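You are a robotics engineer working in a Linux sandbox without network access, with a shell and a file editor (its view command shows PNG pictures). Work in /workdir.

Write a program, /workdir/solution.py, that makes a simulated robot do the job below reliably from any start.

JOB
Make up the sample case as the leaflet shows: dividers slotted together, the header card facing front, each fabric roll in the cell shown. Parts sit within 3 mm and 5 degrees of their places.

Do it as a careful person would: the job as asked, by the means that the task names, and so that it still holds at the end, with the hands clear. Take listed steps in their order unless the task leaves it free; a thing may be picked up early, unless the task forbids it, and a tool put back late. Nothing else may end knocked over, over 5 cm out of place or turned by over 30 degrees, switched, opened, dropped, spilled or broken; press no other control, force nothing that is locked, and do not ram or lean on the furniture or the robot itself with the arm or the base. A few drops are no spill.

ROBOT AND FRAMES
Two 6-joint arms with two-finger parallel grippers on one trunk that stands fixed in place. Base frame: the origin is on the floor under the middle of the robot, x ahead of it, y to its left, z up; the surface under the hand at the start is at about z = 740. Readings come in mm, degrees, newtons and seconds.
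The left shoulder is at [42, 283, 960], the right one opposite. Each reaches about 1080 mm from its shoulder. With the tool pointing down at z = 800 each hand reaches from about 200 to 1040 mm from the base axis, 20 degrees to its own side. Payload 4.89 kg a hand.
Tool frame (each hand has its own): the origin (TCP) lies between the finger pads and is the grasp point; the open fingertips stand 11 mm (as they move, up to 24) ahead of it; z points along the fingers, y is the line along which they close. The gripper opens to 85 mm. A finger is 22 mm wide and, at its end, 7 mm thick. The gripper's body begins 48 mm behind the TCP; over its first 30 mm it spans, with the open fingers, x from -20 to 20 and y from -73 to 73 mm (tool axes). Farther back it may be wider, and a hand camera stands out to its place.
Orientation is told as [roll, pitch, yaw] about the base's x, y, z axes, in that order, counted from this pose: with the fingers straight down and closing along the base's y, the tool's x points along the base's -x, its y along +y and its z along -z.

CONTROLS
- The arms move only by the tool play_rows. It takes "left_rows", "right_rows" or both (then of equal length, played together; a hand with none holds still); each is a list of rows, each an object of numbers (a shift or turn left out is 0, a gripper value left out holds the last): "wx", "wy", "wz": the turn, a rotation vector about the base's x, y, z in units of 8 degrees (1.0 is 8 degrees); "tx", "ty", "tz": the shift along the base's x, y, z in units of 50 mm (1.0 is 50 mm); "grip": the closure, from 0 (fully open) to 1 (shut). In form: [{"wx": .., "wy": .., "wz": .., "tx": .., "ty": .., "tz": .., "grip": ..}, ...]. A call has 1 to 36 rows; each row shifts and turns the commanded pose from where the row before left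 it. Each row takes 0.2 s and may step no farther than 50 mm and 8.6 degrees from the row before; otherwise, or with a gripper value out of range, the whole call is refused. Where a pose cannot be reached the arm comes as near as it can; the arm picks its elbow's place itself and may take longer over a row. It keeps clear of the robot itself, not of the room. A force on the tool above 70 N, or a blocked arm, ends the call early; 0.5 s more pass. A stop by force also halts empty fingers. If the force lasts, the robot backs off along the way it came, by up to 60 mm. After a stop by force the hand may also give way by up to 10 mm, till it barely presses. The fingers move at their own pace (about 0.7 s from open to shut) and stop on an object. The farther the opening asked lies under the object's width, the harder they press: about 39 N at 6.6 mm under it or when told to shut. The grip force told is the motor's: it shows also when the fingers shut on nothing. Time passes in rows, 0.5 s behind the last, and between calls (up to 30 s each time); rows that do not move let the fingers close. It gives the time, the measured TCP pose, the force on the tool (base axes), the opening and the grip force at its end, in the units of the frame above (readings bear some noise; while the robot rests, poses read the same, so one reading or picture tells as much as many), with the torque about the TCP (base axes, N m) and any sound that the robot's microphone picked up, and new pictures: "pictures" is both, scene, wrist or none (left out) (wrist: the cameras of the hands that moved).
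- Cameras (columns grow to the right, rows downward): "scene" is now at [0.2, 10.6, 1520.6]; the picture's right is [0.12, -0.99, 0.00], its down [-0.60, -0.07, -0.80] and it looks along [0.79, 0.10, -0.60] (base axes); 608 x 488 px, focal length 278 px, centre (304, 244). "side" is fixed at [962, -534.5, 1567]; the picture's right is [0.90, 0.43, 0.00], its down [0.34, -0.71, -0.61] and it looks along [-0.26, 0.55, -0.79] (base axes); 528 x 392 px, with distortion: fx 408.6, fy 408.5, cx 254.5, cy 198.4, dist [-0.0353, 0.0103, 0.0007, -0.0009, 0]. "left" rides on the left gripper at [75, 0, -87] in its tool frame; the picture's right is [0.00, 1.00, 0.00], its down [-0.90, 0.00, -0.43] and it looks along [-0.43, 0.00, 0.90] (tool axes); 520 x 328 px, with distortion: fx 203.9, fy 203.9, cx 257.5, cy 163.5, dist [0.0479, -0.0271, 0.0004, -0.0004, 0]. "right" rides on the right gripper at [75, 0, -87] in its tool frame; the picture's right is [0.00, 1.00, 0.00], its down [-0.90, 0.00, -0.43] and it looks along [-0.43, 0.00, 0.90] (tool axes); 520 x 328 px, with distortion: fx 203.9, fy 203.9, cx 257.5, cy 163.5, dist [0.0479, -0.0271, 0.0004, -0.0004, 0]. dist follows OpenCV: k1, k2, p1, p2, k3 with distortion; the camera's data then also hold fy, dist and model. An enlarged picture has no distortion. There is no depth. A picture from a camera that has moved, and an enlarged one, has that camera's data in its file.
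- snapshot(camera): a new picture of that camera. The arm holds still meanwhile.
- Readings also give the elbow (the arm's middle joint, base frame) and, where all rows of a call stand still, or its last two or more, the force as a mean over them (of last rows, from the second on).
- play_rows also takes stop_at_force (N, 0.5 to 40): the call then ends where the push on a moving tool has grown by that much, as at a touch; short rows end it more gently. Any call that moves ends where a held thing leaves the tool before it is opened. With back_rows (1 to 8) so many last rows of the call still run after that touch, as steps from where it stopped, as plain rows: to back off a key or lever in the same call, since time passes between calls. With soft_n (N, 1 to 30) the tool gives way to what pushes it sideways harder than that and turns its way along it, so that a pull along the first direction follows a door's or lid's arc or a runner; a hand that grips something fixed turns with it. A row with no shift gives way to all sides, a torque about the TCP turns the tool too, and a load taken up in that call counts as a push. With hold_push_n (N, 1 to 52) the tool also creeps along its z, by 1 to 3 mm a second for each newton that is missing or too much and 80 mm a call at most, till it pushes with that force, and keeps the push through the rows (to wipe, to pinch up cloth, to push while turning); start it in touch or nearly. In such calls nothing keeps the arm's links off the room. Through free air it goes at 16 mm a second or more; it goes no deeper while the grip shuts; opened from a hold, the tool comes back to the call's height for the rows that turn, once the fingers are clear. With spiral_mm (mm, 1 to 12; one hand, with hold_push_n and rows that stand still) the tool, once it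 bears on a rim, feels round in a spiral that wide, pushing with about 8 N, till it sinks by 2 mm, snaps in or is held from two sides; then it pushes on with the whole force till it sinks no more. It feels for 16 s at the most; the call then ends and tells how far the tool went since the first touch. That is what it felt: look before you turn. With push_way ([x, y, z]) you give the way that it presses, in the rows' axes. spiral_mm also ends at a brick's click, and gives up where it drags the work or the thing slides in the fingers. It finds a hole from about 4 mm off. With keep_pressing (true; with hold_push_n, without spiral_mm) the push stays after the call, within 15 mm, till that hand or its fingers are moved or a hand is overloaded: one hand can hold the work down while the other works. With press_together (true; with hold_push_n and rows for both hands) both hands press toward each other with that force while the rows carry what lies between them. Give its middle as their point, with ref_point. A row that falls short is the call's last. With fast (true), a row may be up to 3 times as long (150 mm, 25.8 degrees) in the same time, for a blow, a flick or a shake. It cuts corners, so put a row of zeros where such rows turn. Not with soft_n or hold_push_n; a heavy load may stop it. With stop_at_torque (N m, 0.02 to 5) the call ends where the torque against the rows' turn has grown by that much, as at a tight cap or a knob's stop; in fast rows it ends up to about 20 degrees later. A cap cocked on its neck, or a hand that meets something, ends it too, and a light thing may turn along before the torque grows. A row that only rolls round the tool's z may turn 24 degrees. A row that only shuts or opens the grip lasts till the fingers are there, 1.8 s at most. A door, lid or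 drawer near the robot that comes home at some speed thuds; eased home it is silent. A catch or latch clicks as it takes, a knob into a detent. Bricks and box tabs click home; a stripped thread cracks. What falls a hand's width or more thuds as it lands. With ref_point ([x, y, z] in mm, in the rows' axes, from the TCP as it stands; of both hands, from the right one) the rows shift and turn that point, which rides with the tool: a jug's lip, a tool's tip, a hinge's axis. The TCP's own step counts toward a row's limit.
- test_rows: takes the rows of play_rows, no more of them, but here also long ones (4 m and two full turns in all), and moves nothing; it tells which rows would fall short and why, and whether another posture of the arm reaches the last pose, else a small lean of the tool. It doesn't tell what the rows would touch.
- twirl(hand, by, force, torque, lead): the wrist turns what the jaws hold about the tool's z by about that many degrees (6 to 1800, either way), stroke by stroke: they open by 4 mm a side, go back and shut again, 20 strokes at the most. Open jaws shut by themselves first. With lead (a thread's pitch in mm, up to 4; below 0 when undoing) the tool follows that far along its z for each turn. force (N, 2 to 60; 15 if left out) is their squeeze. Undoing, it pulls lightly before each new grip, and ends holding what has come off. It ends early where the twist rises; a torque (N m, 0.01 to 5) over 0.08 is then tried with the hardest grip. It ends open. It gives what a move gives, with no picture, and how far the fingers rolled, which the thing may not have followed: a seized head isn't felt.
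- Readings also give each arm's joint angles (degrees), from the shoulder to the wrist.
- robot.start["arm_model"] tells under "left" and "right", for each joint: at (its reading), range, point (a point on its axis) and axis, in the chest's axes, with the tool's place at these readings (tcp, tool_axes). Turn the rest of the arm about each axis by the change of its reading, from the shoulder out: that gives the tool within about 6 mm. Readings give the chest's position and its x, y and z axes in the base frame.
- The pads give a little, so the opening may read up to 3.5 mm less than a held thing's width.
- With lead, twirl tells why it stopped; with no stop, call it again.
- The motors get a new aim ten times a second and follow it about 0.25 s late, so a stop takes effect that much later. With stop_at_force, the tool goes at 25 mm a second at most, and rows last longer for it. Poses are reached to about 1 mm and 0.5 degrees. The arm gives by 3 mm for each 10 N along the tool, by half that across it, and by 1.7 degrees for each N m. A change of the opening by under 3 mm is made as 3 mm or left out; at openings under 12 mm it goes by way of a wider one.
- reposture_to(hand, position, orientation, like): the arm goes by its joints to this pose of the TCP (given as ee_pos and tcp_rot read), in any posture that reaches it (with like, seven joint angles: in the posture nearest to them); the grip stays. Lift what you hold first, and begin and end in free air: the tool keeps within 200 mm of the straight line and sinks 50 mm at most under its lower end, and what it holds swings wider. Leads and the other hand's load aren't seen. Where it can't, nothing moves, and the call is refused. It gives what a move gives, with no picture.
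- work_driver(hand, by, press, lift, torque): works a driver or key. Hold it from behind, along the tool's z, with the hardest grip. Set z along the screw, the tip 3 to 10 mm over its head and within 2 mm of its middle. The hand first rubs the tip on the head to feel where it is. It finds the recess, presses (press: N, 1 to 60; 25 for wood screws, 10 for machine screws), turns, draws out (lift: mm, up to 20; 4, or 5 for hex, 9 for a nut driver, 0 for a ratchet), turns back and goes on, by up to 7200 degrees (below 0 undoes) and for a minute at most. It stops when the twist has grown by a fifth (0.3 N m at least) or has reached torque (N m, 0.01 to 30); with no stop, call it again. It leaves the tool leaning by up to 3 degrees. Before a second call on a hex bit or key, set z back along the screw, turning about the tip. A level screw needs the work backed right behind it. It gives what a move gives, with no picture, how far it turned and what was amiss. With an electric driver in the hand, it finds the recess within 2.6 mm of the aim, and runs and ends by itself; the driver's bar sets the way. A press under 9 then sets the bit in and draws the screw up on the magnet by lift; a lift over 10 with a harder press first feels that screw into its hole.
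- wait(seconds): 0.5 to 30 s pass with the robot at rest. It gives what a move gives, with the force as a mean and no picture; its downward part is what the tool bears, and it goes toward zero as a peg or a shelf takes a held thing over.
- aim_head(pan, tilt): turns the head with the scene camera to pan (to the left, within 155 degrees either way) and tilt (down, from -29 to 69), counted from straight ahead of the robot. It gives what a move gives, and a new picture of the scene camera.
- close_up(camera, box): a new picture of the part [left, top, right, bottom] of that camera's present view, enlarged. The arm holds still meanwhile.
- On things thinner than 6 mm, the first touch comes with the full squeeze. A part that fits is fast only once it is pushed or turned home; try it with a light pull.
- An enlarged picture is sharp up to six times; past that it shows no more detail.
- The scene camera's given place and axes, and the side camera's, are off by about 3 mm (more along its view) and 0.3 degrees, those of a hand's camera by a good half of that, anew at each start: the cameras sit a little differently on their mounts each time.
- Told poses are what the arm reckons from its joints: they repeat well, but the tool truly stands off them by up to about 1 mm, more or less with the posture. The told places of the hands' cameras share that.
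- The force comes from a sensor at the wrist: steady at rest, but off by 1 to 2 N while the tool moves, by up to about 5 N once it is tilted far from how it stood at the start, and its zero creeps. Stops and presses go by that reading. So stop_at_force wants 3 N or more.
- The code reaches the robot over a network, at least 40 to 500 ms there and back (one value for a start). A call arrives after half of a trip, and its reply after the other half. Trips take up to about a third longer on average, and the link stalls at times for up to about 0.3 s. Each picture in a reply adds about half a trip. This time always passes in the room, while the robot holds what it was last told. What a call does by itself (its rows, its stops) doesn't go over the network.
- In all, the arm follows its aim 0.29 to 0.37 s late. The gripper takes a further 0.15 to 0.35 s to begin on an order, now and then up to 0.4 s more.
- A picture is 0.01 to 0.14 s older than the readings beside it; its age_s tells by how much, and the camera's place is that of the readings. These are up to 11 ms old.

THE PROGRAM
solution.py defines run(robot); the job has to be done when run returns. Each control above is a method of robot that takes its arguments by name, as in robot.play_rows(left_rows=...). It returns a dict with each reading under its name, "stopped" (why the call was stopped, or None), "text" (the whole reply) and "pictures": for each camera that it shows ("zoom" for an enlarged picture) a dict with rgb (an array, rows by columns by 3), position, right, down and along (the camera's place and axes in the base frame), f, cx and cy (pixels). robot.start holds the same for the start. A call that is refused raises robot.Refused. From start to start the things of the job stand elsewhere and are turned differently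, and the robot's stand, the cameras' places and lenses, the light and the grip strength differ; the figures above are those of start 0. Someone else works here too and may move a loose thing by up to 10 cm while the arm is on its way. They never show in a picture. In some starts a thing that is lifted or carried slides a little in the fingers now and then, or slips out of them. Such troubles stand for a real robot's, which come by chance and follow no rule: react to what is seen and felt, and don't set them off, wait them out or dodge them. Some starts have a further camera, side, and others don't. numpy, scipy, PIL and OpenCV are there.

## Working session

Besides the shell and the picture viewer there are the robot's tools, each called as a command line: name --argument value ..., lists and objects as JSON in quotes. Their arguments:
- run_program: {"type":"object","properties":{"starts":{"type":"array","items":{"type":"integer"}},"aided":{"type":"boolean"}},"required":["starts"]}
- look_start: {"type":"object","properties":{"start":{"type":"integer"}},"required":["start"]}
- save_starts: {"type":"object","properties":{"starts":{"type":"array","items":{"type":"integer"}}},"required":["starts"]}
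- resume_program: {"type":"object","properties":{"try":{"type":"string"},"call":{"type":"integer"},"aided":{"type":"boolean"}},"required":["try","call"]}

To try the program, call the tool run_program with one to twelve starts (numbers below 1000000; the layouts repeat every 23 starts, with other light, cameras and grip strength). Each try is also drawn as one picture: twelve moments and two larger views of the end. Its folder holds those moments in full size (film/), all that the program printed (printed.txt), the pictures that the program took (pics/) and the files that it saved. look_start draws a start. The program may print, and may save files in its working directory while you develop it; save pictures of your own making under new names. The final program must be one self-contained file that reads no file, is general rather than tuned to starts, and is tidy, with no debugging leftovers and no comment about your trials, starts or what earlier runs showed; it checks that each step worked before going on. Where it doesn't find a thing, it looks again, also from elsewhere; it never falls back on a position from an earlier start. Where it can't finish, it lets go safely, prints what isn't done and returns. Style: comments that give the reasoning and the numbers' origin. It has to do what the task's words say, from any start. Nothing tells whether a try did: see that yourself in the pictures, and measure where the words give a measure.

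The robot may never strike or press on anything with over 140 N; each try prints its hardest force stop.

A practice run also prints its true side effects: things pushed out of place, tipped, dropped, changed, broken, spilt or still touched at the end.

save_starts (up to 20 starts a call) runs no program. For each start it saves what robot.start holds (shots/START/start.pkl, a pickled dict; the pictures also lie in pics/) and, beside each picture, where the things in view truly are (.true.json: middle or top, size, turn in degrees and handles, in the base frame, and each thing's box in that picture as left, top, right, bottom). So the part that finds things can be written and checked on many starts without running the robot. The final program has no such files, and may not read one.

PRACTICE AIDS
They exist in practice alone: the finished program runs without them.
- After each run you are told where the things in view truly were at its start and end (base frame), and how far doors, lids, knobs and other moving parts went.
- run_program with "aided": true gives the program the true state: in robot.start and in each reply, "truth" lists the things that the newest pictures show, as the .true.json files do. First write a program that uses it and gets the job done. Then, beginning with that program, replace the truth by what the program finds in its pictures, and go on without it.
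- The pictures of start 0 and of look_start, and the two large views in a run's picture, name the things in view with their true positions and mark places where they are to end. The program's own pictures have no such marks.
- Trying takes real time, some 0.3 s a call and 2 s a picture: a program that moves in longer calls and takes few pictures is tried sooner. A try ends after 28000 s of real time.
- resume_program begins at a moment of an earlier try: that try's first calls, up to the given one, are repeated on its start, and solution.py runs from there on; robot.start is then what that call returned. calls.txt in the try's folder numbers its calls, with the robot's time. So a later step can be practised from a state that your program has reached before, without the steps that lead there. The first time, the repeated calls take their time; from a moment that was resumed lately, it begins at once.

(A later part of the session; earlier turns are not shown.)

```bash
cd /workdir && cat src/35_block.py src/40_rolls.py src/45_leaflet.py
```

```text
# ---------------------------------------------------------------- the block

def top_edges(kind, x, z):
    """Both long edges of a flat part's top, which lies along y."""
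    end = SIZE[kind][0] / 2 - 4
    # A long divider's top is cut by the slots for the cross dividers.
    runs = [(-end, -30), (-21, 21), (30, end)] if kind == 'long' else [(-end, end)]
    return sum((Edges.line((x + side * THICK / 2, a, z), (x + side * THICK / 2, b, z), (-side, 0, 0))
                for a, b in runs for side in (1, -1)), Edges())


def held_part(view, kind, top, yaw):
    """Where a flat part really is whose top's middle should be at `top`, seen
    edge on from beyond the fingers: that middle, and the part's yaw."""
    half, out = SIZE[kind][0] / 2, -way(yaw)
    # Its near end is where the bright strip of its top stops.
    along = half + np.arange(-14.0, 14.0, 0.1)
    strip = top + along[:, None, None] * out + np.outer((-0.7, 0.0, 0.7), np.cross(UP, out))
    drop = -ndimage.gaussian_filter1d(view.colours(strip)[..., 0].mean(1), 4.0, order=1, mode='nearest')
    top = top + (along[np.argmax(drop)] - half) * out
    edges = top_edges(kind, 0.0, 0.0)
    edges = edges[edges.points[:, 1] > 24]
    fit = Fit(view, lambda v: edges.moved(top + v[0] * way(yaw + 90), turn('z', yaw + 90 + v[1])),
              (0.0, 0.0), (1.5, 0.3), (2.0, 1.0))
    if drop.max() < 1.5 or fit.support < 0.5:
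        raise Trouble(f'the held {kind} part does not show')
    return top + fit.value[0] * way(yaw + 90), yaw + fit.value[1]


def racked_top(slot):
    """Where the middle of a part's top lies in the block's frame."""
    kind, x = RACKED[slot]
    return np.array([x + (CARD_LEAN if kind == 'card' else 0.0), 0.0, SLOT_FLOOR + SIZE[kind][1]])


def block_edges(slots):
    """The tops of the parts that are still in the block, and the block's own."""
    e = sum((top_edges(RACKED[slot][0], *racked_top(slot)[[0, 2]]) for slot in slots), Edges())
    for side in (1, -1):
        e += Edges.line((side * BLOCK_X, 3 - BLOCK_Y, BLOCK_TOP), (side * BLOCK_X, BLOCK_Y - 3, BLOCK_TOP),
                        (-side, 0, 0))
        e += Edges.line((3 - BLOCK_X, side * BLOCK_Y, BLOCK_TOP), (BLOCK_X - 3, side * BLOCK_Y, BLOCK_TOP),
                        (0, -side, 0))
    return e


def racked_box(pose, slot):
    top, half = racked_top(slot), SIZE[RACKED[slot][0]][0] / 2
    return Box.at(pose, (top[0] - THICK / 2, -half, SLOT_FLOOR), (RACKED[slot][1] + THICK / 2, half, top[2]))


def block_boxes(pose, slots):
    return ([Box.at(pose, (-BLOCK_X, -BLOCK_Y, TABLE), (BLOCK_X, BLOCK_Y, BLOCK_TOP))]
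            + [racked_box(pose, slot) for slot in slots])


def find_block(view, slots, middle, half, yaws=np.arange(-180.0, 180.0, 2.0)):
    """The best fit of the block near `middle`.  The rows of parts also match
    one slot along or the other way round; the colours settle that, as the long
    dividers are brown and the cross dividers and the card white."""
    edges, fits = block_edges(slots), []
    for pose in search(view, edges, np.array(middle[:2]), half, yaws, step=1.5, count=6):
        all_edges = edges.at(pose)
        hidden = np.any([racked_box(pose, slot).hides(view.eye, all_edges.points + 2 * UP, 0.0)
                         for slot in slots] + [np.zeros(len(edges), bool)], 0)
        fit = Fit(view, edges[~hidden].at, pose, (10.0, 10.0, 5.0), (3.0, 2.0))
        agree = [1.0]
        for slot in slots:
            tops = placed(fit.value, racked_top(slot) + np.outer(np.linspace(-55, 55, 12), (0, 1, 0)))
            tops = tops[view.shows(tops)]
            if len(tops):
                agree.append(np.mean(woodiness(view.colours(tops)) == (RACKED[slot][0] == 'long')))
        fit.agree = np.mean(agree)
        fits.append(fit)
    return max(fits, key=lambda fit: fit.good.sum() * fit.agree ** 2)


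# ---------------------------------------------------------------- the rolls

def disc(radius, step):
    ticks = np.arange(-radius, radius + step / 2, step)
    xy = np.stack(np.meshgrid(ticks, ticks), -1).reshape(-1, 2)
    return xy[np.linalg.norm(xy, axis=1) <= radius]


def arc(z, degrees, radius=ROLL_R):
    """A level arc round the z axis; its inward side is the middle."""
    a = np.radians(np.asarray(degrees, float))
    out = np.stack([np.cos(a), np.sin(a), 0 * a], -1)
    return Edges(radius * out + z * UP, np.cross(UP, out), -out)


def tint(rgb):
    """Two numbers for a colour that don't depend on how brightly it is lit."""
    r, g, b = np.moveaxis(np.log(np.asarray(rgb, float) + 12), -1, 0)
    return np.stack([(r - g) / np.sqrt(2), (r + g - 2 * b) / np.sqrt(6)], -1)


def mat_colour(view):
    """The commonest colour on the table is the grey mat's: it shows the
    camera's colour cast and brightness."""
    image, seen = Plan((800.0, 0.0), 350.0, 5.0).draw(view, TABLE)
    pixels = image[seen]
    pixels = pixels[np.linalg.norm(tint(pixels), axis=1) < 0.22]
    return np.median(pixels, 0) if len(pixels) > 30 else np.full(3, 90.0)


def colour_step(profiles):
    """How fast the colour changes along each profile, whichever way."""
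    change = np.gradient(profiles, axis=1) / (profiles.mean((1, 2), keepdims=True) + 30)
    return np.linalg.norm(change - 0.5 * change.mean(-1, keepdims=True), axis=-1)


def ring_score(image, seen, radius):
    """How clearly a circle of this radius (in pixels) shows round each pixel."""
    image = cv2.GaussianBlur(np.log(image + 20), (0, 0), 1.0)
    image = image - 0.4 * image.mean(-1, keepdims=True)
    gx, gy = (cv2.Sobel(image, cv2.CV_32F, *d) / 8 for d in ((1, 0), (0, 1)))
    # With the angle doubled, an edge counts the same whichever side is brighter.
    level = (gx * gx + gy * gy).sum(-1) + 0.02 ** 2
    twice = [(gx * gx - gy * gy).sum(-1) / level * seen, 2 * (gx * gy).sum(-1) / level * seen]
    ring = arc(0.0, np.arange(0.0, 360.0, 3.0), radius).points[:, :2]
    angle = 2 * np.arctan2(ring[:, 1], ring[:, 0])
    return sum(correlate(t, stamp(ring, w / len(ring))) for t, w in zip(twice, (np.cos(angle), np.sin(angle))))


def spot_rolls(view, middle, half, top=TABLE + ROLL_H, count=24):
    """Places near `middle` where a circle of a roll's size shows at the height
    of a roll's top, each with how clearly it shows."""
    plan = Plan(middle, half + ROLL_R + 6, 1.25)
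    score = ring_score(*plan.draw(view, top), ROLL_R / plan.step)
    score[np.abs(plan.xy - middle[:2]).max(-1) > half] = -1
    return [(plan.xy[i, j], float(score[i, j])) for i, j in plan.peaks(score, count, 24.0)]


def top_colour(view, xy, top=TABLE + ROLL_H):
    """A roll's colour, and how far the tint varies over its top."""
    inside = disc(ROLL_R - 5, 2.5)
    points = np.column_stack([inside + xy[:2], np.full(len(inside), top)])
    seen = view.shows(points)
    if seen.mean() < 0.4:
        return np.zeros(3), 9.0
    rgb = view.colours(points[seen])
    middle = np.median(rgb, 0)
    return middle, float(np.percentile(np.linalg.norm(tint(rgb) - tint(middle), axis=1), 85))



def roll_axis(value):
    """A roll's pose is the middle of its top, and its tilt about x and y."""
    return Rotation.from_rotvec([value[3], value[4], 0.0], degrees=True).as_matrix()[:, 2]


def roll_edges(top, axis, eye):
    """The edges of a roll that show from `eye`: the top's rim, the two sides, and
    the near halves of the band's edges and of the foot."""
    aside = eye - top - axis * ((eye - top) @ axis)
    half = np.degrees(np.arccos(ROLL_R / max(np.linalg.norm(aside), ROLL_R + 1)))
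    e = arc(-0.5, np.arange(0.0, 360.0, 10.0))     # both ends are rounded by half a millimetre
    for depth, radius in ((BAND[0], BAND_R), (BAND[1], BAND_R), (ROLL_H - 0.5, ROLL_R)):
        e += arc(-depth, np.linspace(-0.8, 0.8, 13) * half, radius)
    for side in (1, -1):
        out = way(side * half)
        e += Edges.line((ROLL_R + 0.3) * out - 3 * UP, (ROLL_R + 0.3) * out - (ROLL_H - 3) * UP, -out)
    return e.moved(top, np.column_stack([unit(aside), np.cross(axis, unit(aside)), axis]))


def fit_roll(view, guess, spread, reaches=(4.0, 2.5, 1.5, 1.0)):
    return Fit(view, lambda value: roll_edges(value[:3], roll_axis(value), view.eye), guess, spread, reaches,
               response=colour_step)


# ---------------------------------------------------------------- the leaflet and the table

def on_sheet(right, up):
    """Points of the leaflet, from the middle of its foot, in its own frame."""
    right, up = np.broadcast_arrays(np.asarray(right, float), np.asarray(up, float))
    return np.stack([up * np.sin(np.radians(SHEET_LEAN)), -right,
                     TABLE + 2 + up * np.cos(np.radians(SHEET_LEAN))], -1)


def leaflet_box(pose):
    return Box((0, -SHEET[0] / 2, 0), (20, SHEET[0] / 2, SHEET[1]), (pose[0], pose[1], TABLE),
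               turn('z', pose[2]) @ turn('y', SHEET_LEAN))


def find_leaflet(view, middle, half):
    """The leaflet's pose, from the three by three discs of its plan, and how
    clearly they show."""
    discs = on_sheet(*DISCS.T)
    radius = DISC_R / view.mm_per_pixel(np.append(middle[:2], discs[4, 2]))
    rings = np.max([ring_score(view.rgb, 1.0, radius * k) for k in (0.88, 1.0, 1.12)], 0)
    plan = Plan(middle, half, 3.0)
    ground = np.dstack([plan.xy, np.zeros(plan.xy.shape[:2])])
    best = (-1.0, None)
    for yaw in np.arange(-32.0, 33.0, 4.0):
        offsets = placed((0, 0, yaw), discs - discs[4] * (1, 1, 0))
        score = np.mean([view.pixels(view.project(ground + offset), rings) for offset in offsets], 0)
        i, j = np.unravel_index(np.argmax(score), score.shape)
        if score[i, j] > best[0]:
            best = float(score[i, j]), np.append(plan.xy[i, j] - placed((0, 0, yaw), discs[4])[:2], yaw)
    return best[1], best[0]


def disc_colours(view, pose):
    """The colour of each of the plan's discs, or None where it is hidden."""
    colours = []
    for middle in DISCS:
        points = placed(pose, on_sheet(*(middle + disc(DISC_R - 4, 2.0)).T))
        seen = view.shows(points, margin=4.0)
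        colours.append(np.median(view.colours(points[seen]), 0) if seen.mean() > 0.25 else None)
    return colours


def find_table_edge(view):
    """The x of the table's front edge at its farthest from the robot.  The edge
    is where the grey mat gives way to a wooden rim, in a straight line."""
    plan = Plan((600.0, 0.0), 300.0, 2.0)
    image, seen = plan.draw(view, TABLE)
    warmth = np.log(image[..., 0] + 10) - np.log(image[..., 2] + 10)
    step = np.clip(np.roll(warmth, 2, 1) - np.roll(warmth, -2, 1), -0.3, 0.3) * seen
    rows, columns = np.indices(step.shape)
    lines = [(step[rows, np.clip(columns + np.round(k * (rows - len(rows) / 2)).astype(int), 2, len(rows) - 3)]
              .mean(0), k) for k in np.arange(-0.1, 0.101, 0.005)]
    profile, k = max(lines, key=lambda line: line[0].max())
    return float(plan.xy[0, np.argmax(profile), 0] + 300 * abs(k))
```

```bash
cd /workdir && cat src/50_arm.py src/60_plan.py
```

```text
# ---------------------------------------------------------------- the arms

# From robot.start['arm_model']: the first joints' axes, upper arm plus forearm,
# how far the wrist stands beside them, and the last two links.
SHOULDER = {'left': np.array([60.0, 420.0, 960.0]), 'right': np.array([60.0, -420.0, 960.0])}
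ARM_LENGTH, WRIST_ASIDE, WRIST_LINK, TOOL_LENGTH = 817.0, 134.0, 100.0, 242.0
WRIST_RANGE = 165.0                # the last joint turns 175 degrees either way
# Here neither arm stands between the head and the table.
PARKED = {'left': (430.0, 480.0, 1060.0), 'right': (430.0, -520.0, 1060.0)}


def tool_pose(position, yaw, lean=0.0):
    """A hand's pose is x, y, z, roll, pitch, yaw as the robot tells them.  With
    a lean the fingers point forward along `yaw`, and still close level."""
    return np.array([*position, 0.0, -lean, yaw])


def tool_axes(pose):
    return turn('z', pose[5]) @ turn('y', pose[4]) @ turn('x', pose[3]) @ np.diag([-1.0, 1.0, -1.0])


def shifted(pose, shift):
    return pose + np.append(shift, np.zeros(3))


def arm_plane(side, wrist):
    """The heading (in radians) of the upright plane in which an arm bends."""
    aside = np.arcsin(WRIST_ASIDE / np.maximum(np.hypot(wrist[..., 0], wrist[..., 1]), WRIST_ASIDE))
    return np.arctan2(wrist[..., 1], wrist[..., 0]) + (aside if side == 'left' else -aside)


def slack(side, positions, pointing=-UP):
    """How much of the arm's length is to spare with the TCP at these places."""
    wrist = positions - TOOL_LENGTH * pointing - SHOULDER[side]
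    plane = arm_plane(side, wrist)
    normal = np.stack([-np.sin(plane), np.cos(plane), 0 * plane], -1)
    end = wrist - WRIST_LINK * unit(np.cross(pointing, normal))
    return ARM_LENGTH - np.sqrt((end ** 2).sum(-1) - (end * normal).sum(-1) ** 2)


def reaches(side, pose, spare=5.0):
    pointing = tool_axes(pose)[:, 2]
    plane = np.degrees(arm_plane(side, pose[:3] - TOOL_LENGTH * pointing - SHOULDER[side]))
    return slack(side, pose[:3], pointing) >= spare and abs(pose[5] - plane) <= WRIST_RANGE


def drawn_in(side, pose, spare=3.0):
    """The pose, drawn toward the shoulder as far as is needed to reach it."""
    for _ in range(3):
        missing = max(spare - slack(side, pose[:3], tool_axes(pose)[:, 2]), 0.0)
        pose = shifted(pose, missing * unit((SHOULDER[side] - pose[:3]) * (1, 1, 0)))
    return pose


def between(a, b, step, degrees=8.0):
    """Evenly spaced poses after a, up to b."""
    n = int(max(np.linalg.norm((b - a)[:3]) / step, np.linalg.norm((b - a)[3:]) / degrees)) + 1
    return [a + (b - a) * k / n for k in range(1, n + 1)]


@functools.lru_cache(None)
def hand_skin(gap, step):
    points = np.vstack([box.skin(step) for box in hand_boxes(gap)])
    return points[points[:, 2] > -135]             # the rest stays above everything


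def clearance(pose, points, things):
    """The least distance from points that ride with the tool to these things."""
    points = points @ tool_axes(pose).T + pose[:3]
    points = points[points[:, 2] < points[:, 2].min() + 170]
    return min([points[:, 2].min() - TABLE] + [thing.distance(points).min() for thing in things])


def zoom(robot, camera, whole, point, radius):
    """An enlarged picture round a point; `whole` is the camera's present view."""
    size = np.array([whole.width, whole.height], float)
    ring = whole.project(point + radius * np.vstack([whole.axes[:2], -whole.axes[:2]]))
    half = size * np.clip((np.ptp(ring, axis=0) / size).max() / 2, 1 / 12, 0.5)
    low = np.clip((ring.min(0) + ring.max(0)) / 2 - half, 0, size - 2 * half)
    return robot.close_up(camera=camera, box=[float(v) for v in (*low, *(low + 2 * half))])['pictures']['zoom']


class Arm:
    def __init__(self, robot, side):
        self.robot, self.side = robot, side
        self.read(robot.start)
        self.aim = self.pose.copy()                # the commanded pose, which the rows start from
        self.mount = np.zeros(6)
        self.held = 0.0                            # the width of what the fingers hold
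        self.lens = robot.start['pictures'][side]
        self.camera = {k: (np.array(self.lens[k]) - (self.pose[:3] if k == 'position' else 0)) @ tool_axes(self.pose)
                       for k in ('position', 'right', 'down', 'along')}

    def read(self, reply):
        def reading(name):
            return np.array(reply[f'{self.side}_{name}'], float)

        self.pose = np.append(reading('ee_pos'), reading('tcp_rot'))
        joints = reading('joint angles')
        # The first and the last joint tell which full turn the yaw is in.
        rough = (joints[6] - joints[0]) * (1 if self.side == 'left' else -1)
        self.pose[5] = rough + wrap(self.pose[5] - rough)
        self.gap, self.force = float(reading('finger_gap')), reading('ft_force')

    def play(self, poses, gap=None, **options):
        """One row for each pose.  Gives why the robot stopped early, if it did."""
        for first in range(0, len(poses), 36):
            rows = []
            for pose in poses[first:first + 36]:
                spin = Rotation.from_matrix(tool_axes(pose) @ tool_axes(self.aim).T).as_rotvec(degrees=True)
                row = dict(zip(('tx', 'ty', 'tz', 'wx', 'wy', 'wz'), [*(pose - self.aim)[:3] / 50, *spin / 8]))
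                if gap is not None:
                    row['grip'] = 1 - gap / 85
                rows.append({k: float(v) for k, v in row.items()})
                self.aim = pose
            reply = self.robot.play_rows(**{f'{self.side}_rows': rows}, **options)
            self.read(reply)
            if reply['stopped']:
                self.aim = self.pose.copy()
            if gap is None and self.held and (self.gap < self.held / 2 or 'left the tool' in (reply['stopped'] or '')):
                self.held = 0.0
                say('DROP', self.side, self.pose, reply['text'][:900])
                raise Trouble(f'the {self.side} hand lost what it held')
            if reply['stopped']:
                return reply['stopped']
        self.short = np.linalg.norm((self.aim - self.pose)[:3])
        # The joints stick, so the tool may rest this far from its aim, but no farther.
        play = np.array([1.0, 1.0, 1.0, 0.6, 0.6, 0.6])
        self.aim = self.pose + np.clip(self.aim - self.pose, -play, play)
        return None

    def move(self, *goals, step=40.0, gap=None):
        """Through free air, by way of these poses."""
        corners = [self.aim] + list(goals)
        poses = [drawn_in(self.side, p) for a, b in zip(corners, corners[1:]) for p in between(a, b, step)]
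        stopped = self.play(poses, gap)
        if stopped or self.short > 8:
            raise Trouble(f'the {self.side} hand did not get there: {stopped or "it fell short"}')

    def settle(self, goal):
        """The joints stick within a millimetre of their aim, so aim past the goal
        by what is still missing."""
        for _ in range(4):
            miss = goal - self.pose
            if np.abs(miss[:2]).max() < 0.35 and np.abs(miss[3:]).max() < 0.3:
                break
            self.move(self.aim + miss * (1, 1, 0, 1, 1, 1))

    def feel(self, shift, force=5.0, step=4.0):
        """Slowly by `shift`, ending at a touch.  Gives the part of the way that is left."""
        goal = shifted(self.aim, shift)
        self.play(between(self.aim, goal, step), stop_at_force=force)
        return float((goal - self.pose)[:3] @ unit(np.asarray(shift, float)))

    def open(self, gap):
        self.held = 0.0
        self.play([self.aim], gap)

    def close(self, width, opening):
        """Takes hold of something this wide, or else opens again."""
        self.play([self.aim], 0.0)
        if abs(self.gap - width) > 1.5 + 0.05 * width:
            gap = self.gap
            self.open(opening)
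            raise Trouble(f'the {self.side} fingers closed to {gap:.0f} mm, not {width:.0f}')
        self.held = width

    def predicted_view(self):
        axes = tool_axes(self.pose)
        return View({**self.lens, **{k: axes @ v + (self.pose[:3] if k == 'position' else 0)
                                     for k, v in self.camera.items()}})

    def look(self, point=None, radius=None, blockers=()):
        """The hand camera's picture: enlarged round a point, or else whole."""
        if point is None:
            picture = self.robot.snapshot(camera=self.side)['pictures'][self.side]
        else:
            picture = zoom(self.robot, self.side, self.predicted_view(), point, radius)
        hand = hand_boxes(self.gap, self.pose[:3], tool_axes(self.pose))[:-2]     # without the camera itself
        return View(picture, self.mount, hand + list(blockers))


# ---------------------------------------------------------------- planning

# Where the flat parts go in the case: kind, x, y, and the hand's yaw against the
# case's.  The hand's camera then looks along the part, from the right or the front.
SEATS = (('long', LONG_X[0], 0.0, 90.0), ('long', LONG_X[1], 0.0, 90.0),
         ('card', (SLOT_FRONT + SLOT_BACK) / 2, 0.0, 90.0),
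         ('cross', CELL_X[1], CROSS_Y[0], 0.0), ('cross', CELL_X[1], CROSS_Y[1], 0.0))
# The slot that each is taken from.  The card leaves the block before the cross
# dividers, as it stands where the gripper has to be for them.
TAKEN_FROM = (0, 1, 4, 3, 2)
PART_DEPTH = 16.0                  # of the fingertips under a flat part's top
CARD_TILT = -25.0                  # a lean toward the left shoulder adds 50 mm of reach

# The cells, numbered like DISCS, are filled away from the card and from the left.
# A hand that leans in from the front right then has no roll under it.
CELLS = np.array([(x, y, 0.0) for x in CELL_X for y in CELL_Y])
FILL_ORDER = (0, 1, 3, 2, 4, 6, 5, 7, 8)
ROLL_DEPTH = 15.0                  # of the fingertips under a roll's top
LEANS = (28.0, 34.0)               # more would bring the camera down onto other rolls
PICK_GAP, RELEASE_GAP = 52.0, 46.0

# The middles of the front and side walls, and the hand's yaw to pinch each.
WALLS = ((-79.5, 0.0, 90.0), (CELL_X[1], 80.5, 0.0), (CELL_X[1], -80.5, 0.0))
WALL_GAP, WALL_GRIP_Z = 30.0, RIM + 8.0


def part_grip(kind, top, yaw):
    """The hand's pose on a flat part whose top's middle is `top`."""
    pose = tool_pose(top - PART_DEPTH * UP, yaw, CARD_TILT if kind == 'card' else 0.0)
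    return shifted(pose, -fingertip(THICK) * tool_axes(pose)[:, 2])


def seat_edges(seat):
    """The edges of a flat part's top when it is in place, in the case's frame."""
    kind, x, y, yaw = seat
    return top_edges(kind, 0.0, FLOOR + SIZE[kind][1]).at((x, y, yaw - 90))


def seat_box(case, seat):
    kind, x, y, yaw = seat
    length, height = SIZE[kind]
    return Box((-length / 2, -THICK / 2, FLOOR), (length / 2, THICK / 2, FLOOR + height),
               placed(case, (x, y, 0.0)), turn('z', case[2] + yaw))


def roll_grip(top, yaw, lean):
    """The hand's pose on a standing roll whose top's middle is `top`."""
    pose = tool_pose(top - ROLL_DEPTH * UP - 1.5 * way(yaw), yaw, lean)
    return shifted(pose, -fingertip(2 * ROLL_R) * tool_axes(pose)[:, 2])


def best_roll_grip(top, yaws, leans, gap, things, side='right'):
    """The grip with most room round it, and that room.  More than 8 mm is of
    no use, so the order of `leans` and `yaws` then decides."""
    near = [t for t in things if t.distance(top) < 190]
    best = (-99.0, None)
    for lean, yaw in itertools.product(leans, yaws):
        pose = roll_grip(top, yaw, lean)
        if reaches(side, shifted(pose, 40 * UP), 4.0):
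            room = min(8.0, *(clearance(shifted(pose, up * UP), hand_skin(gap, 4.0), near) for up in (0, 40)))
            if room > best[0] + 0.5:
                best = (room, pose)
            if room == 8.0:
                break
    return best


def pick_yaws(top):
    outward = heading(top - SHOULDER['right'])
    return [outward + 10.0 * k for k in sorted(range(-11, 12), key=abs)]


def block_pull(block):
    """How far the block has to come along its own x to bring the card in reach."""
    for pull in np.arange(0.0, 200.0, 5.0):
        if reaches('left', part_grip('card', placed(block, racked_top(4) + (-pull, 0.0, 35.0)), block[2] + 90), 8.0):
            return pull
    raise Trouble('the card is out of reach')


def case_slack(xy, yaw):
    """The least slack of either arm in the work on a case that stands so: it is
    least above the parts and the cells at the back."""
    poses = [('left', part_grip(kind, np.array([x, y, LIP + SIZE[kind][1] + 10]), turned))
             for kind, x, y, turned in SEATS]
    poses += [('right', roll_grip(cell + (FLOOR + 2 * ROLL_H + 10) * UP, 40.0, LEANS[0])) for cell in CELLS[:3]]
    ground = np.concatenate([xy, 0 * xy[..., :1]], -1)
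    return np.min([slack(side, ground + placed((0, 0, yaw), pose[:3]), turn('z', yaw) @ tool_axes(pose)[:, 2])
                   for side, pose in poses], 0)


def case_is_workable(case):
    return abs(wrap(case[2])) < 35 and case_slack(case[:2], case[2]) >= 3


def rectangle_distance(points, low, high):
    middle, half = (np.array(high) + low) / 2, (np.array(high) - low) / 2
    d = np.abs(points - middle) - half
    return np.hypot(*np.maximum(d, 0).T).T + np.minimum(d.max(-1), 0)


def drag_room(xy, yaw, marks, wall):
    """How far each of `marks` (points in the plan) is from a case at xy and yaw,
    or from the finger that stands outside this wall of it."""
    local = (marks - xy[..., None, :]) @ turn('z', yaw)[:2, :2]
    return np.minimum(rectangle_distance(local, (-CASE_X, -CASE_Y), (CASE_X, CASE_Y)),
                      np.linalg.norm(local - 1.2 * np.array(wall[:2]), axis=-1) - 12)


def case_routes(case, fixed, rolls, edge):
    """Ways to drag the case to where it faces the robot within both arms' reach,
    the cheapest first, each as (wall, poses of the case).  It has to keep off
    the points `fixed` and behind the table's front edge; rolls are only costly
    to run into, as they can be set aside.  The search runs over a lattice of
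    poses, 8 mm by 8 mm by 6 degrees (which moves a wall's middle by 8 mm too),
    and a step costs more the closer it comes to something."""
    ticks, never = 8.0 * np.arange(-22, 23), 1e6
    xy = np.stack(np.meshgrid(case[0] + ticks, case[1] + ticks, indexing='ij'), -1)
    span = 36 if abs(wrap(case[2])) > 45 else 10
    yaws = wrap(case[2]) + 6.0 * np.arange(-span, span + 1)
    start, routes = (span, 22, 22), []
    askew = np.abs(wrap(yaws) - 5)[:, None, None]
    ready = np.array([case_slack(xy, yaw) >= 12 for yaw in yaws]) & (askew <= 25)
    inside = np.array([xy[..., 0] - np.abs(way(yaw)[:2]) @ (CASE_X, CASE_Y) - edge + 10 for yaw in yaws])
    lengths = np.linalg.norm(np.indices((3, 3, 3)) - 1, axis=0)
    for wall in WALLS:
        grips = np.array([np.dstack([xy, 0 * xy[..., 0]]) + placed((0, 0, yaw), (*wall[:2], WALL_GRIP_Z))
                          for yaw in yaws])
        free = np.minimum(inside, [drag_room(xy, yaw, fixed, wall).min(-1) for yaw in yaws])
        open_ = (free >= np.clip(free[start], -5, 6)) & (slack('left', grips) >= 3)
        if not open_[start]:
            continue
        room = np.minimum(free, [drag_room(xy, yaw, rolls, wall).min(-1, initial=99) - ROLL_R for yaw in yaws])
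        toll = np.where(open_, (np.clip(22 - room, 0, 22) / 6) ** 2, never)
        cost, before = np.full(toll.shape, never), None
        cost[start] = 0.0
        while before is None or (cost < before - 0.01).any():
            before = cost
            cost = np.minimum(cost, ndimage.grey_erosion(cost, structure=-lengths, mode='nearest') + toll)
        # Of the goals, those are better that stand square and have room all round.
        total = np.where(ready & (free > 10), cost + 0.3 * np.clip(35 - room, 0, 35) + 0.1 * askew, never)
        for goal in np.argwhere((total == ndimage.minimum_filter(total, 5)) & (total < never)):
            cells = [goal]
            while cost[tuple(cells[-1])] > 0:
                around = np.clip(cells[-1] + np.argwhere(lengths > 0) - 1, 0, np.array(cost.shape) - 1)
                around = around[cost[tuple(around.T)] < cost[tuple(cells[-1])]]
                cells.append(around[np.argmin(cost[tuple(around.T)] + np.linalg.norm(around - cells[-1], axis=1))])
            routes.append((total[tuple(goal)], wall, np.array([(*xy[i, j], yaws[k]) for k, i, j in cells[::-1]])))
    return [route[1:] for route in sorted(routes, key=lambda route: route[0])]


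def outline(pose, low, high):
    """Points, 12 mm apart, along the sides of a rectangle in a thing's plan."""
    corners = np.array([low, (low[0], high[1]), high, (high[0], low[1]), low], float)
    sides = [np.linspace(a, b, int(np.linalg.norm(b - a) / 12) + 1, endpoint=False) for a, b in zip(corners, corners[1:])]
    return np.vstack(sides) @ turn('z', pose[2])[:2, :2].T + pose[:2]
```

```bash
cd /workdir && cat src/70_job.py
```

```text
# ---------------------------------------------------------------- the job

TRAVEL_Z = SLOT_FLOOR + SIZE['card'][1] + 18       # what moves across stays above the card


def calibrate(views, guess):
    """A hand camera's mount, and the case's pose, from pictures of the case that
    were taken with the wrist turned different ways.  The prior is the error of
    the mounts that the task gives."""
    x = np.append(guess[:3], np.zeros(6))
    for reach in (4.0, 2.5, 1.5, 1.2):
        edges, traces = CASE_EDGES.at(x[:3]), []
        for view in views:
            view.remount(x[3:])
            px, normal, seen, found = trace(view, edges, reach)
            traces.append((px, normal * (found * view.mm_per_pixel(edges.points))[:, None], seen, found))

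        def misses(x):
            points = CASE_EDGES.at(x[:3]).points
            for view in views:
                view.remount(x[3:])
            return np.array([((view.project(points) - t[0]) * t[1]).sum(1) for view, t in zip(views, traces)])

        x = least_squares(lambda x: np.append(misses(x) / 0.3, x[3:] / (2, 2, 2, 0.2, 0.2, 0.2)), x, loss='cauchy').x
    support = min((found & (np.abs(miss) < 0.8)).sum() / max(seen.sum(), 1)
                  for miss, (_, _, seen, found) in zip(misses(x), traces))
    return x[3:], np.append(x[:3], 0.0), support


class Job:
    def __init__(self, robot):
        self.robot = robot
        self.left, self.right = Arm(robot, 'left'), Arm(robot, 'right')
        self.head = None                           # the scene camera's whole view
        self.scene_shift = np.zeros(3)             # its error, once a hand has seen the case too
        self.case = self.block = self.leaflet = self.tints = None
        self.racked = list(range(len(RACKED)))     # the block's slots that still hold a part
        self.fitted = []                           # the seats that are done
        self.rolls = {}                            # cell: where its roll stands on the table
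        self.filled = []                           # the cells that are done
        self.pulled = 0.0                          # how far the block has been drawn in

    # ------------------------------------------------------------ moving about

    def things(self, without=None):
        """All that a hand could hit or that could hide something."""
        found = case_boxes(self.case) + block_boxes(self.block, self.racked) + [leaflet_box(self.leaflet)]
        return found + self.contents() + [Post(xy) for cell, xy in self.rolls.items() if cell != without]

    def contents(self):
        return ([seat_box(self.case, seat) for seat in self.fitted]
                + [Post(placed(self.case, CELLS[cell]), FLOOR) for cell in self.filled])

    def travel(self, arm, goal, gap=None, hanging=25.0, level=TRAVEL_Z):
        """Up, across and down.  `hanging` is how far the fingers, or what they
        hold, reach under the TCP."""
        ends = [shifted(pose, max(level + hanging - pose[2], 0.0) * UP) for pose in (arm.aim, goal)]
        near = np.linalg.norm((goal - arm.aim)[:2]) < 12 and np.abs(goal - arm.aim)[3:].max() < 8
        arm.move(*([] if near else ends), goal, gap=gap)

    def park(self, arm):
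        goal = tool_pose(PARKED[arm.side], 0.0)
        if np.linalg.norm((arm.pose - goal)[:3]) > 10:
            self.travel(arm, goal)

    # ------------------------------------------------------------ looking

    def scene(self, point, radius):
        picture = zoom(self.robot, 'scene', self.head, np.array(point, float), radius)
        view = View(picture)
        view.remount(np.append(view.told_axes @ self.scene_shift, np.zeros(3)))
        return view

    def survey(self):
        """Finds everything on the table with the head's camera."""
        for arm in (self.left, self.right):
            self.park(arm)
        if self.head is None:
            self.head = View(self.robot.aim_head(pan=0, tilt=42)['pictures']['scene'])
        view = self.scene((800, 20, RIM), 440)
        middle = np.array([800.0, 30.0])
        self.edge = find_table_edge(view)
        self.leaflet, clear = find_leaflet(view, np.array([1080.0, -50.0]), 300)
        fit = find_case(view, middle, 260) if not self.fitted else find_case(view, self.case, 130, self.case[2] + np.arange(-30.0, 31.0, 3.0))
        self.case = fit.value
        say('leaflet', self.leaflet, clear, 'edge', self.edge, 'case', fit.value, fit.support, fit.wood)
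        if self.racked:
            fit = find_block(self.scene((800, 270, RIM), 260), self.racked, np.array([800.0, 270.0]), 230,
                             np.arange(-70.0, 71.0, 2.0))
            self.block = fit.value
            say('block', fit.value, fit.support, fit.agree)
        self.mat = mat_colour(view)
        discs = disc_colours(view, self.leaflet)
        view = self.scene((820, -130, TABLE + ROLL_H), 310)
        spots = spot_rolls(view, np.array([820.0, -110.0]), 360)
        say('spots', [round(s, 2) for _, s in spots[:12]])
        spots = [xy for xy, score in spots if score > 0.76
                 and rectangle_distance(within(self.case, (*xy, 0))[:2], (-CASE_X, -CASE_Y), (CASE_X, CASE_Y)) > 5]
        wanted = [cell for cell in range(9) if cell not in self.filled]
        if len(spots) < len(wanted):
            raise Trouble('a roll is missing')
        tints = np.array([tint(top_colour(view, xy)[0] / self.mat * 90) for xy in spots])
        if self.tints is None:
            cost = np.array([np.zeros(len(spots)) if c is None else np.linalg.norm(tints - tint(c / self.mat * 90), axis=1)
                             for c in discs])
            self.tints = tints[linear_sum_assignment(cost)[1]]
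        cost = np.linalg.norm(self.tints[wanted][:, None] - tints, axis=2)
        self.rolls = {wanted[i]: spots[k] for i, k in zip(*linear_sum_assignment(cost))}

    def over_case(self, arm, yaw=None):
        """A pose from which a hand's camera sees all of the case."""
        yaw = heading(origin_of(self.case) - SHOULDER[arm.side]) if yaw is None else yaw
        return drawn_in(arm.side, tool_pose(placed(self.case, (0, 0, 940.0)) - 15 * way(yaw), yaw), 8.0)

    def see_case(self, arm, blockers=()):
        """Measures the case from where the hand is, and gives the picture."""
        tall = [thing for thing in self.contents() if isinstance(thing, Post) or thing.half[2] > 30]
        view = arm.look(placed(self.case, (0, 0, RIM)), 125, tall + list(blockers))
        dividers = sum((seat_edges(seat) for seat in self.fitted if seat[0] != 'card'), Edges())
        fit = fit_case(view, self.case, more=dividers, height=0.1 if arm.mount.any() else 2.0)
        say('see_case', fit.value, fit.value[:3] - self.case[:3], 'support', fit.support, fit.good.sum())
        if fit.support < 0.65 or fit.error[:2].max() > 0.3:
            raise Trouble('the case is not where it was')
        self.case = fit.value
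        return view

    def first_look(self):
        """Sets the scene camera right by the left hand's view of the case."""
        self.travel(self.left, self.over_case(self.left), gap=85.0)
        view = self.left.look(placed(self.case, (0, 0, RIM)), 150)
        fit = find_case(view, self.case, 24, self.case[2] + np.arange(-6.0, 7.0, 2.0))
        shift = np.append(fit.value[:2] - self.case[:2], 0.0)
        say('first', fit.value, shift, fit.support)
        if fit.support < 0.4 or np.linalg.norm(shift) > 20:
            raise Trouble('the case is not where it was seen')
        self.scene_shift += shift
        self.case, self.edge = fit.value, self.edge + shift[0]
        self.block, self.leaflet = self.block + shift, self.leaflet + shift
        self.rolls = {cell: xy + shift[:2] for cell, xy in self.rolls.items()}

    def calibrate(self, arm):
        outward, views = heading(origin_of(self.case) - SHOULDER[arm.side]), []
        for turned in np.array([135.0, 45.0, -45.0, -135.0]) * (-1 if arm is self.left else 1):
            self.travel(arm, self.over_case(arm, outward + turned), gap=85.0)
            views.append(arm.look(placed(self.case, (0, 0, RIM)), 125, self.contents()))
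        mount, case, support = calibrate(views, fit_case(views[0], self.case, (8.0, 5.0, 3.0)).value)
        say('mount', arm.side, mount, case, support)
        if support < 0.6:
            raise Trouble('the case moved while it was looked at')
        arm.mount, self.case, arm.mat = mount, case, mat_colour(views[1])

    # ------------------------------------------------------------ the case

    def drag_case(self):
        """Draws the case, by a wall, to where it faces the robot within reach."""
        arm = self.left
        pull = block_pull(self.block) if 4 in self.racked else 0.0
        fixed = np.vstack([outline(self.block, (-BLOCK_X - pull, -80), (BLOCK_X + self.pulled, 80)),
                           outline(self.leaflet, (0, -SHEET[0] / 2), (10, SHEET[0] / 2))])
        rolls = np.array(list(self.rolls.values())).reshape(-1, 2)
        for wall, route in case_routes(self.case, fixed, rolls, self.edge):
            for turned in wall[2] + np.array([0.0, 180.0, -180.0, 360.0, -360.0]):
                poses = [tool_pose(placed(p, (*wall[:2], WALL_GRIP_Z)), p[2] + turned) for p in route]
                tall = block_boxes(self.block, self.racked) + [leaflet_box(self.leaflet)]
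                if all(reaches('left', p, 2.0) and clearance(p, hand_skin(WALL_GAP, 8.0), tall) > 5 for p in poses):
                    break
            else:
                continue
            break
        else:
            raise Trouble('there is no room to bring the case within reach')
        say('route', wall, route[0], route[-1], len(route), turned)
        self.travel(arm, shifted(poses[0], 70 * UP), gap=WALL_GAP)
        planned = self.case
        self.see_case(arm)
        if np.linalg.norm((self.case - planned)[:2]) > 6:
            raise Trouble('the case has been moved')
        arm.move(shifted(poses[0], 25 * UP))
        if arm.feel(-25 * UP, 8.0) > 3:
            raise Trouble('the fingers met the rim')
        arm.close(CASE_Y - INNER_Y, WALL_GAP)
        # The lattice's corners are rounded off, and a row is half a step.
        smooth = ndimage.uniform_filter1d(np.array(poses[:1] + poses + poses[-1:]), 3, axis=0, mode='nearest')
        stopped = arm.play([p for a, b in zip(smooth, smooth[1:]) for p in between(a, b, 12.0, 7.0)])
        say('dragged', stopped, arm.force, arm.gap)
        arm.open(WALL_GAP)
        self.case = np.append(route[-1][:2], wrap(route[-1][2]))
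        arm.move(shifted(arm.aim, 70 * UP))
        fit = fit_case(arm.look(placed(self.case, (0, 0, RIM)), 125), self.case, (10.0, 6.0, 3.0, 2.0))
        say('after drag', fit.value, fit.value[:3] - self.case, fit.support)
        self.case = fit.value

    # ------------------------------------------------------------ the flat parts

    def take_part(self, slot):
        """Grips the part that stands in this slot of the block."""
        arm, kind = self.left, RACKED[slot][0]
        # The card leans in its slot: the fingers open wider and set it upright.
        middle, gap = np.array([RACKED[slot][1], 0.0, racked_top(slot)[2]]), 34.0 if kind == 'card' else 22.0

        def grip():
            return part_grip(kind, placed(self.block, middle), self.block[2] + 90)

        self.travel(arm, drawn_in('left', shifted(grip(), 45 * UP)), gap=gap)
        view = arm.look(placed(self.block, middle + (0, -20, 0)), 110)
        fit = find_block(view, self.racked, self.block, 14, self.block[2] + np.arange(-4.0, 5.0, 2.0))
        own = Fit(view, lambda v: top_edges(kind, middle[0] + v[0], middle[2]).at(fit.value), (0.0,), (5.0,),
                  (8.0 if kind == 'card' else 2.5, 1.5))
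        say('block', fit.value, fit.value - self.block, fit.support, fit.agree, 'own', own.value, own.support)
        keep(f'rack{slot}', view, arm, block=fit.value)
        if fit.support < 0.5 or own.support < 0.4:
            raise Trouble(f'the {kind} part is not in its slot')
        self.block = fit.value
        arm.move(shifted(grip(), 22 * UP))
        if arm.feel(-22 * UP) > 4:
            raise Trouble(f'the fingers met the top of the {kind} part')
        arm.close(THICK, gap)

    def slide_block(self, pull):
        """Moves the block toward the robot by the part that the hand holds."""
        self.left.move(shifted(self.left.aim, -pull * way(self.block[2])), step=12.0)
        self.pulled += pull
        self.block = self.block - pull * way(self.block[2])

    def fit_part(self, seat, slot):
        arm, (kind, x, y, turned) = self.left, seat
        height = SIZE[kind][1]
        self.take_part(slot)
        if 4 in self.racked and slot != 4 and block_pull(self.block):
            self.slide_block(block_pull(self.block))
        if len(self.racked) == 1 and self.pulled > 10:
            self.slide_block(-self.pulled)
        arm.move(shifted(arm.aim, 25 * UP), step=12.0)

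        def top(foot, back=0.0):
            return placed(self.case, (x + back, y, foot + height))

        # Held a little to one side, the part's end shows against the mat.
        shown = top(RIM + 26) - 15 * way(self.case[2] + turned)
        hover = part_grip(kind, shown, self.case[2] + turned)
        self.travel(arm, hover, hanging=height + 10, level=TABLE + ROLL_H + 20 if kind == 'card' else TRAVEL_Z)
        self.see_case(arm)
        shown, yaw = shown + (arm.pose - hover)[:3], arm.pose[5]
        view = arm.look(shown - (SIZE[kind][0] / 2 - 20) * way(yaw), 42)
        view.blockers = []
        keep(f'held{slot}', view, arm, top=shown)
        real, real_yaw = held_part(view, kind, shown, yaw)
        say('held', kind, (real - shown) @ turn('z', yaw), real_yaw - yaw)

        def pose(foot, back=0.0):
            return shifted(part_grip(kind, top(foot, back), self.case[2] + turned + yaw - real_yaw), shown - real)

        # The card's slot has no flare, but the lip behind it guides the card.
        before, behind = (-3.0, 1.5) if kind == 'card' else (0.0, 0.0)
        for nudge in (0.0, 1.5, -1.5, 3.0, -3.0):
            nudge = nudge * way(self.case[2] + turned)
            arm.move(shifted(pose(RIM + 20, before), nudge))
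            if arm.feel(-15 * UP) > 1.5:
                arm.move(shifted(arm.aim, 3 * UP))
            arm.settle(shifted(pose(RIM + 5, before), nudge))
            say('low hover', arm.pose - pose(RIM + 5, before))
            if kind == 'card':
                arm.move(shifted(arm.aim, (behind - before) * way(self.case[2])), step=2.0)
            if arm.feel(-14 * UP, 14.0, 2.0) < 2:
                arm.feel((pose(FLOOR - 1)[2] - arm.aim[2]) * UP, 14.0, 3.0)
            say(kind, 'inserted', arm.pose - pose(FLOOR), arm.force)
            # A part that has slid down in the fingers meets the floor that much sooner.
            if arm.pose[2] - pose(FLOOR)[2] < PART_DEPTH - 2:
                break
            arm.move(shifted(arm.aim, (pose(RIM + 20)[2] - arm.aim[2]) * UP), step=12.0)
        else:
            raise Trouble(f'the {kind} part does not go in')
        arm.open(22.0)
        self.racked.remove(slot)
        self.fitted.append(seat)
        self.check_part(seat)

    def check_part(self, seat):
        """Looks at a part's top from aside, where its height shows."""
        arm, (kind, x, y, turned) = self.left, seat
        aside = (0, -80 * np.sign(y), 0) if y else (-80, 0, 0)
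        arm.move(shifted(arm.aim, 55 * UP), shifted(arm.aim, placed((0, 0, self.case[2]), aside) + 55 * UP))
        view = self.see_case(arm)
        view.blockers = view.blockers[:len(view.blockers) - (SEATS[2] in self.fitted)]
        edges = seat_edges(seat)
        share = (edges.points - (x, y, 0)) @ way(turned) / SIZE[kind][0] + 0.5

        def model(heights):
            raised = edges.points + np.outer(heights[0] + share * (heights[1] - heights[0]), UP)
            return Edges(raised, edges.along, edges.inward).at(self.case)

        fit = Fit(view, model, (0.0, 0.0), (4.0, 4.0), (3.0, 1.5, 1.0))
        say('seated', kind, fit.value, fit.support, fit.seen.sum(), fit.error)
        keep(f'seated{len(self.fitted)}', view, arm, case=self.case)

    # ------------------------------------------------------------ the rolls

    def take_roll(self, cell):
        arm, top = self.right, np.append(self.rolls[cell], TABLE + ROLL_H)
        room, grip = best_roll_grip(top, pick_yaws(top), LEANS, PICK_GAP, self.things(cell))
        if room < 1.5:
            raise Trouble('there is no room for the fingers round a roll')
        self.travel(arm, drawn_in('right', shifted(grip, 45 * UP)), gap=PICK_GAP)
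        view = arm.look(top - 25 * UP, 60, self.things(cell))
        xy, score = spot_rolls(view, top, 20)[0]
        fit = fit_roll(view, [*xy, top[2], 0, 0], (5, 5, 0.5, 0.1, 0.1))
        colour = tint(top_colour(view, fit.value)[0] / arm.mat * 90)
        misfit = np.linalg.norm(self.tints - colour, axis=1)
        say('roll', cell, 'room', room, grip[3:], 'spot', score, 'fit', fit.value - [*top, 0, 0], fit.support, 'colour', misfit[cell], np.delete(misfit, cell).min())
        keep(f'pick{cell}', view, arm, top=top)
        if fit.support < 0.55:
            raise Trouble('a roll is not where it was')
        self.rolls[cell] = fit.value[:2]
        grip = roll_grip(np.append(fit.value[:2], top[2]), grip[5], -grip[4])
        arm.move(shifted(grip, 22 * UP))
        if arm.feel(-22 * UP) > 4:
            raise Trouble('the fingers met the top of a roll')
        arm.close(2 * ROLL_R, PICK_GAP)
        arm.move(shifted(arm.aim, 20 * UP), step=12.0)
        return -grip[4]

    def fit_roll(self, cell):
        arm, lean = self.right, self.take_roll(cell)
        for _ in range(3):
            shown = placed(self.case, CELLS[cell] + (FLOOR + 2 * ROLL_H + 18) * UP)
            hover = roll_grip(shown, self.case[2] + 40, lean)
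            self.travel(arm, hover, hanging=80)
            shown = shown + (arm.pose - hover)[:3]
            view = arm.look(shown - 38 * UP, 52)
            keep(f'rheld{cell}', view, arm, top=shown)
            fit = fit_roll(view, [*shown, 0, 0], (5, 5, 5, 5, 5), (6.0, 4.0, 2.5, 1.5, 1.0))
            say('held', (fit.value[:3] - shown) @ turn('z', hover[5]), fit.value[3:] @ turn('z', hover[5])[:2, :2], fit.support)
            if fit.support < 0.55:
                raise Trouble('the held roll does not show')
            self.see_case(arm, [Box((-20, -20, -ROLL_H), (20, 20, 0), fit.value[:3], turn('z', hover[5]))])
            # The roll can only have tilted about the line along which the fingers close.
            axis = roll_axis(fit.value)
            tilt = np.degrees(np.arcsin(axis @ way(hover[5])))
            tilt *= abs(tilt) > 1.5
            middle = (fit.value[:3] - ROLL_H / 2 * axis - arm.pose[:3]) @ tool_axes(arm.pose)
            lean = -arm.pose[4] + tilt if tilt else lean

            def pose(foot):
                hand = tool_pose(placed(self.case, CELLS[cell] + (foot + ROLL_H / 2) * UP), self.case[2] + 40, lean)
                return shifted(hand, -tool_axes(hand) @ middle)

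            arm.move(pose(FLOOR + ROLL_H + 8), pose(RIM + 4), step=15.0)
            arm.settle(pose(RIM + 4))
            if arm.feel(-12 * UP, 5.0, 2.0) < 2:
                arm.feel((pose(FLOOR - 1)[2] - arm.aim[2]) * UP, 5.0, 3.0)
            say('inserted', arm.pose - pose(FLOOR), arm.force)
            if arm.pose[2] - pose(FLOOR)[2] < 10:
                break
        else:
            raise Trouble('a roll does not go into its cell')
        arm.open(RELEASE_GAP)
        del self.rolls[cell]
        arm.move(shifted(arm.aim, 50 * UP), step=20.0)
        self.filled.append(cell)
        view = self.see_case(arm)
        top = placed(self.case, CELLS[cell] + (FLOOR + ROLL_H) * UP)
        self.filled.pop()
        view.blockers = self.things()
        self.filled.append(cell)
        fit = fit_roll(view, [*top, 0, 0], (5, 5, 0.5, 0.1, 0.1))
        say('set', (fit.value[:3] - top) @ turn('z', self.case[2]), fit.support)

    # ------------------------------------------------------------ the whole

    def persist(self, step, *args):
        """Tries a step, and after a trouble looks at everything again."""
        for attempt in range(4):
            try:
                if attempt:
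                    self.survey()
                return step(*args)
            except Trouble as trouble:
                say('TROUBLE', step.__name__, args, trouble)
                diagnose(self)
                last = trouble
                if self.left.held or self.right.held:
                    raise
        raise last

    def place_case(self):
        if not case_is_workable(self.case):
            self.drag_case()

    def do(self):
        self.survey()
        self.persist(self.first_look)
        self.persist(self.place_case)
        self.persist(self.calibrate, self.left)
        for seat, slot in zip(SEATS, TAKEN_FROM):
            self.persist(self.fit_part, seat, slot)
        self.park(self.left)
        self.persist(self.calibrate, self.right)
        for cell in FILL_ORDER:
            self.persist(self.fit_roll, cell)
        self.park(self.right)


def run(robot):
    job = Job(robot)
    try:
        job.do()
        print('done')
    except Trouble as trouble:
        print('not done:', trouble)
    summary(job)
```

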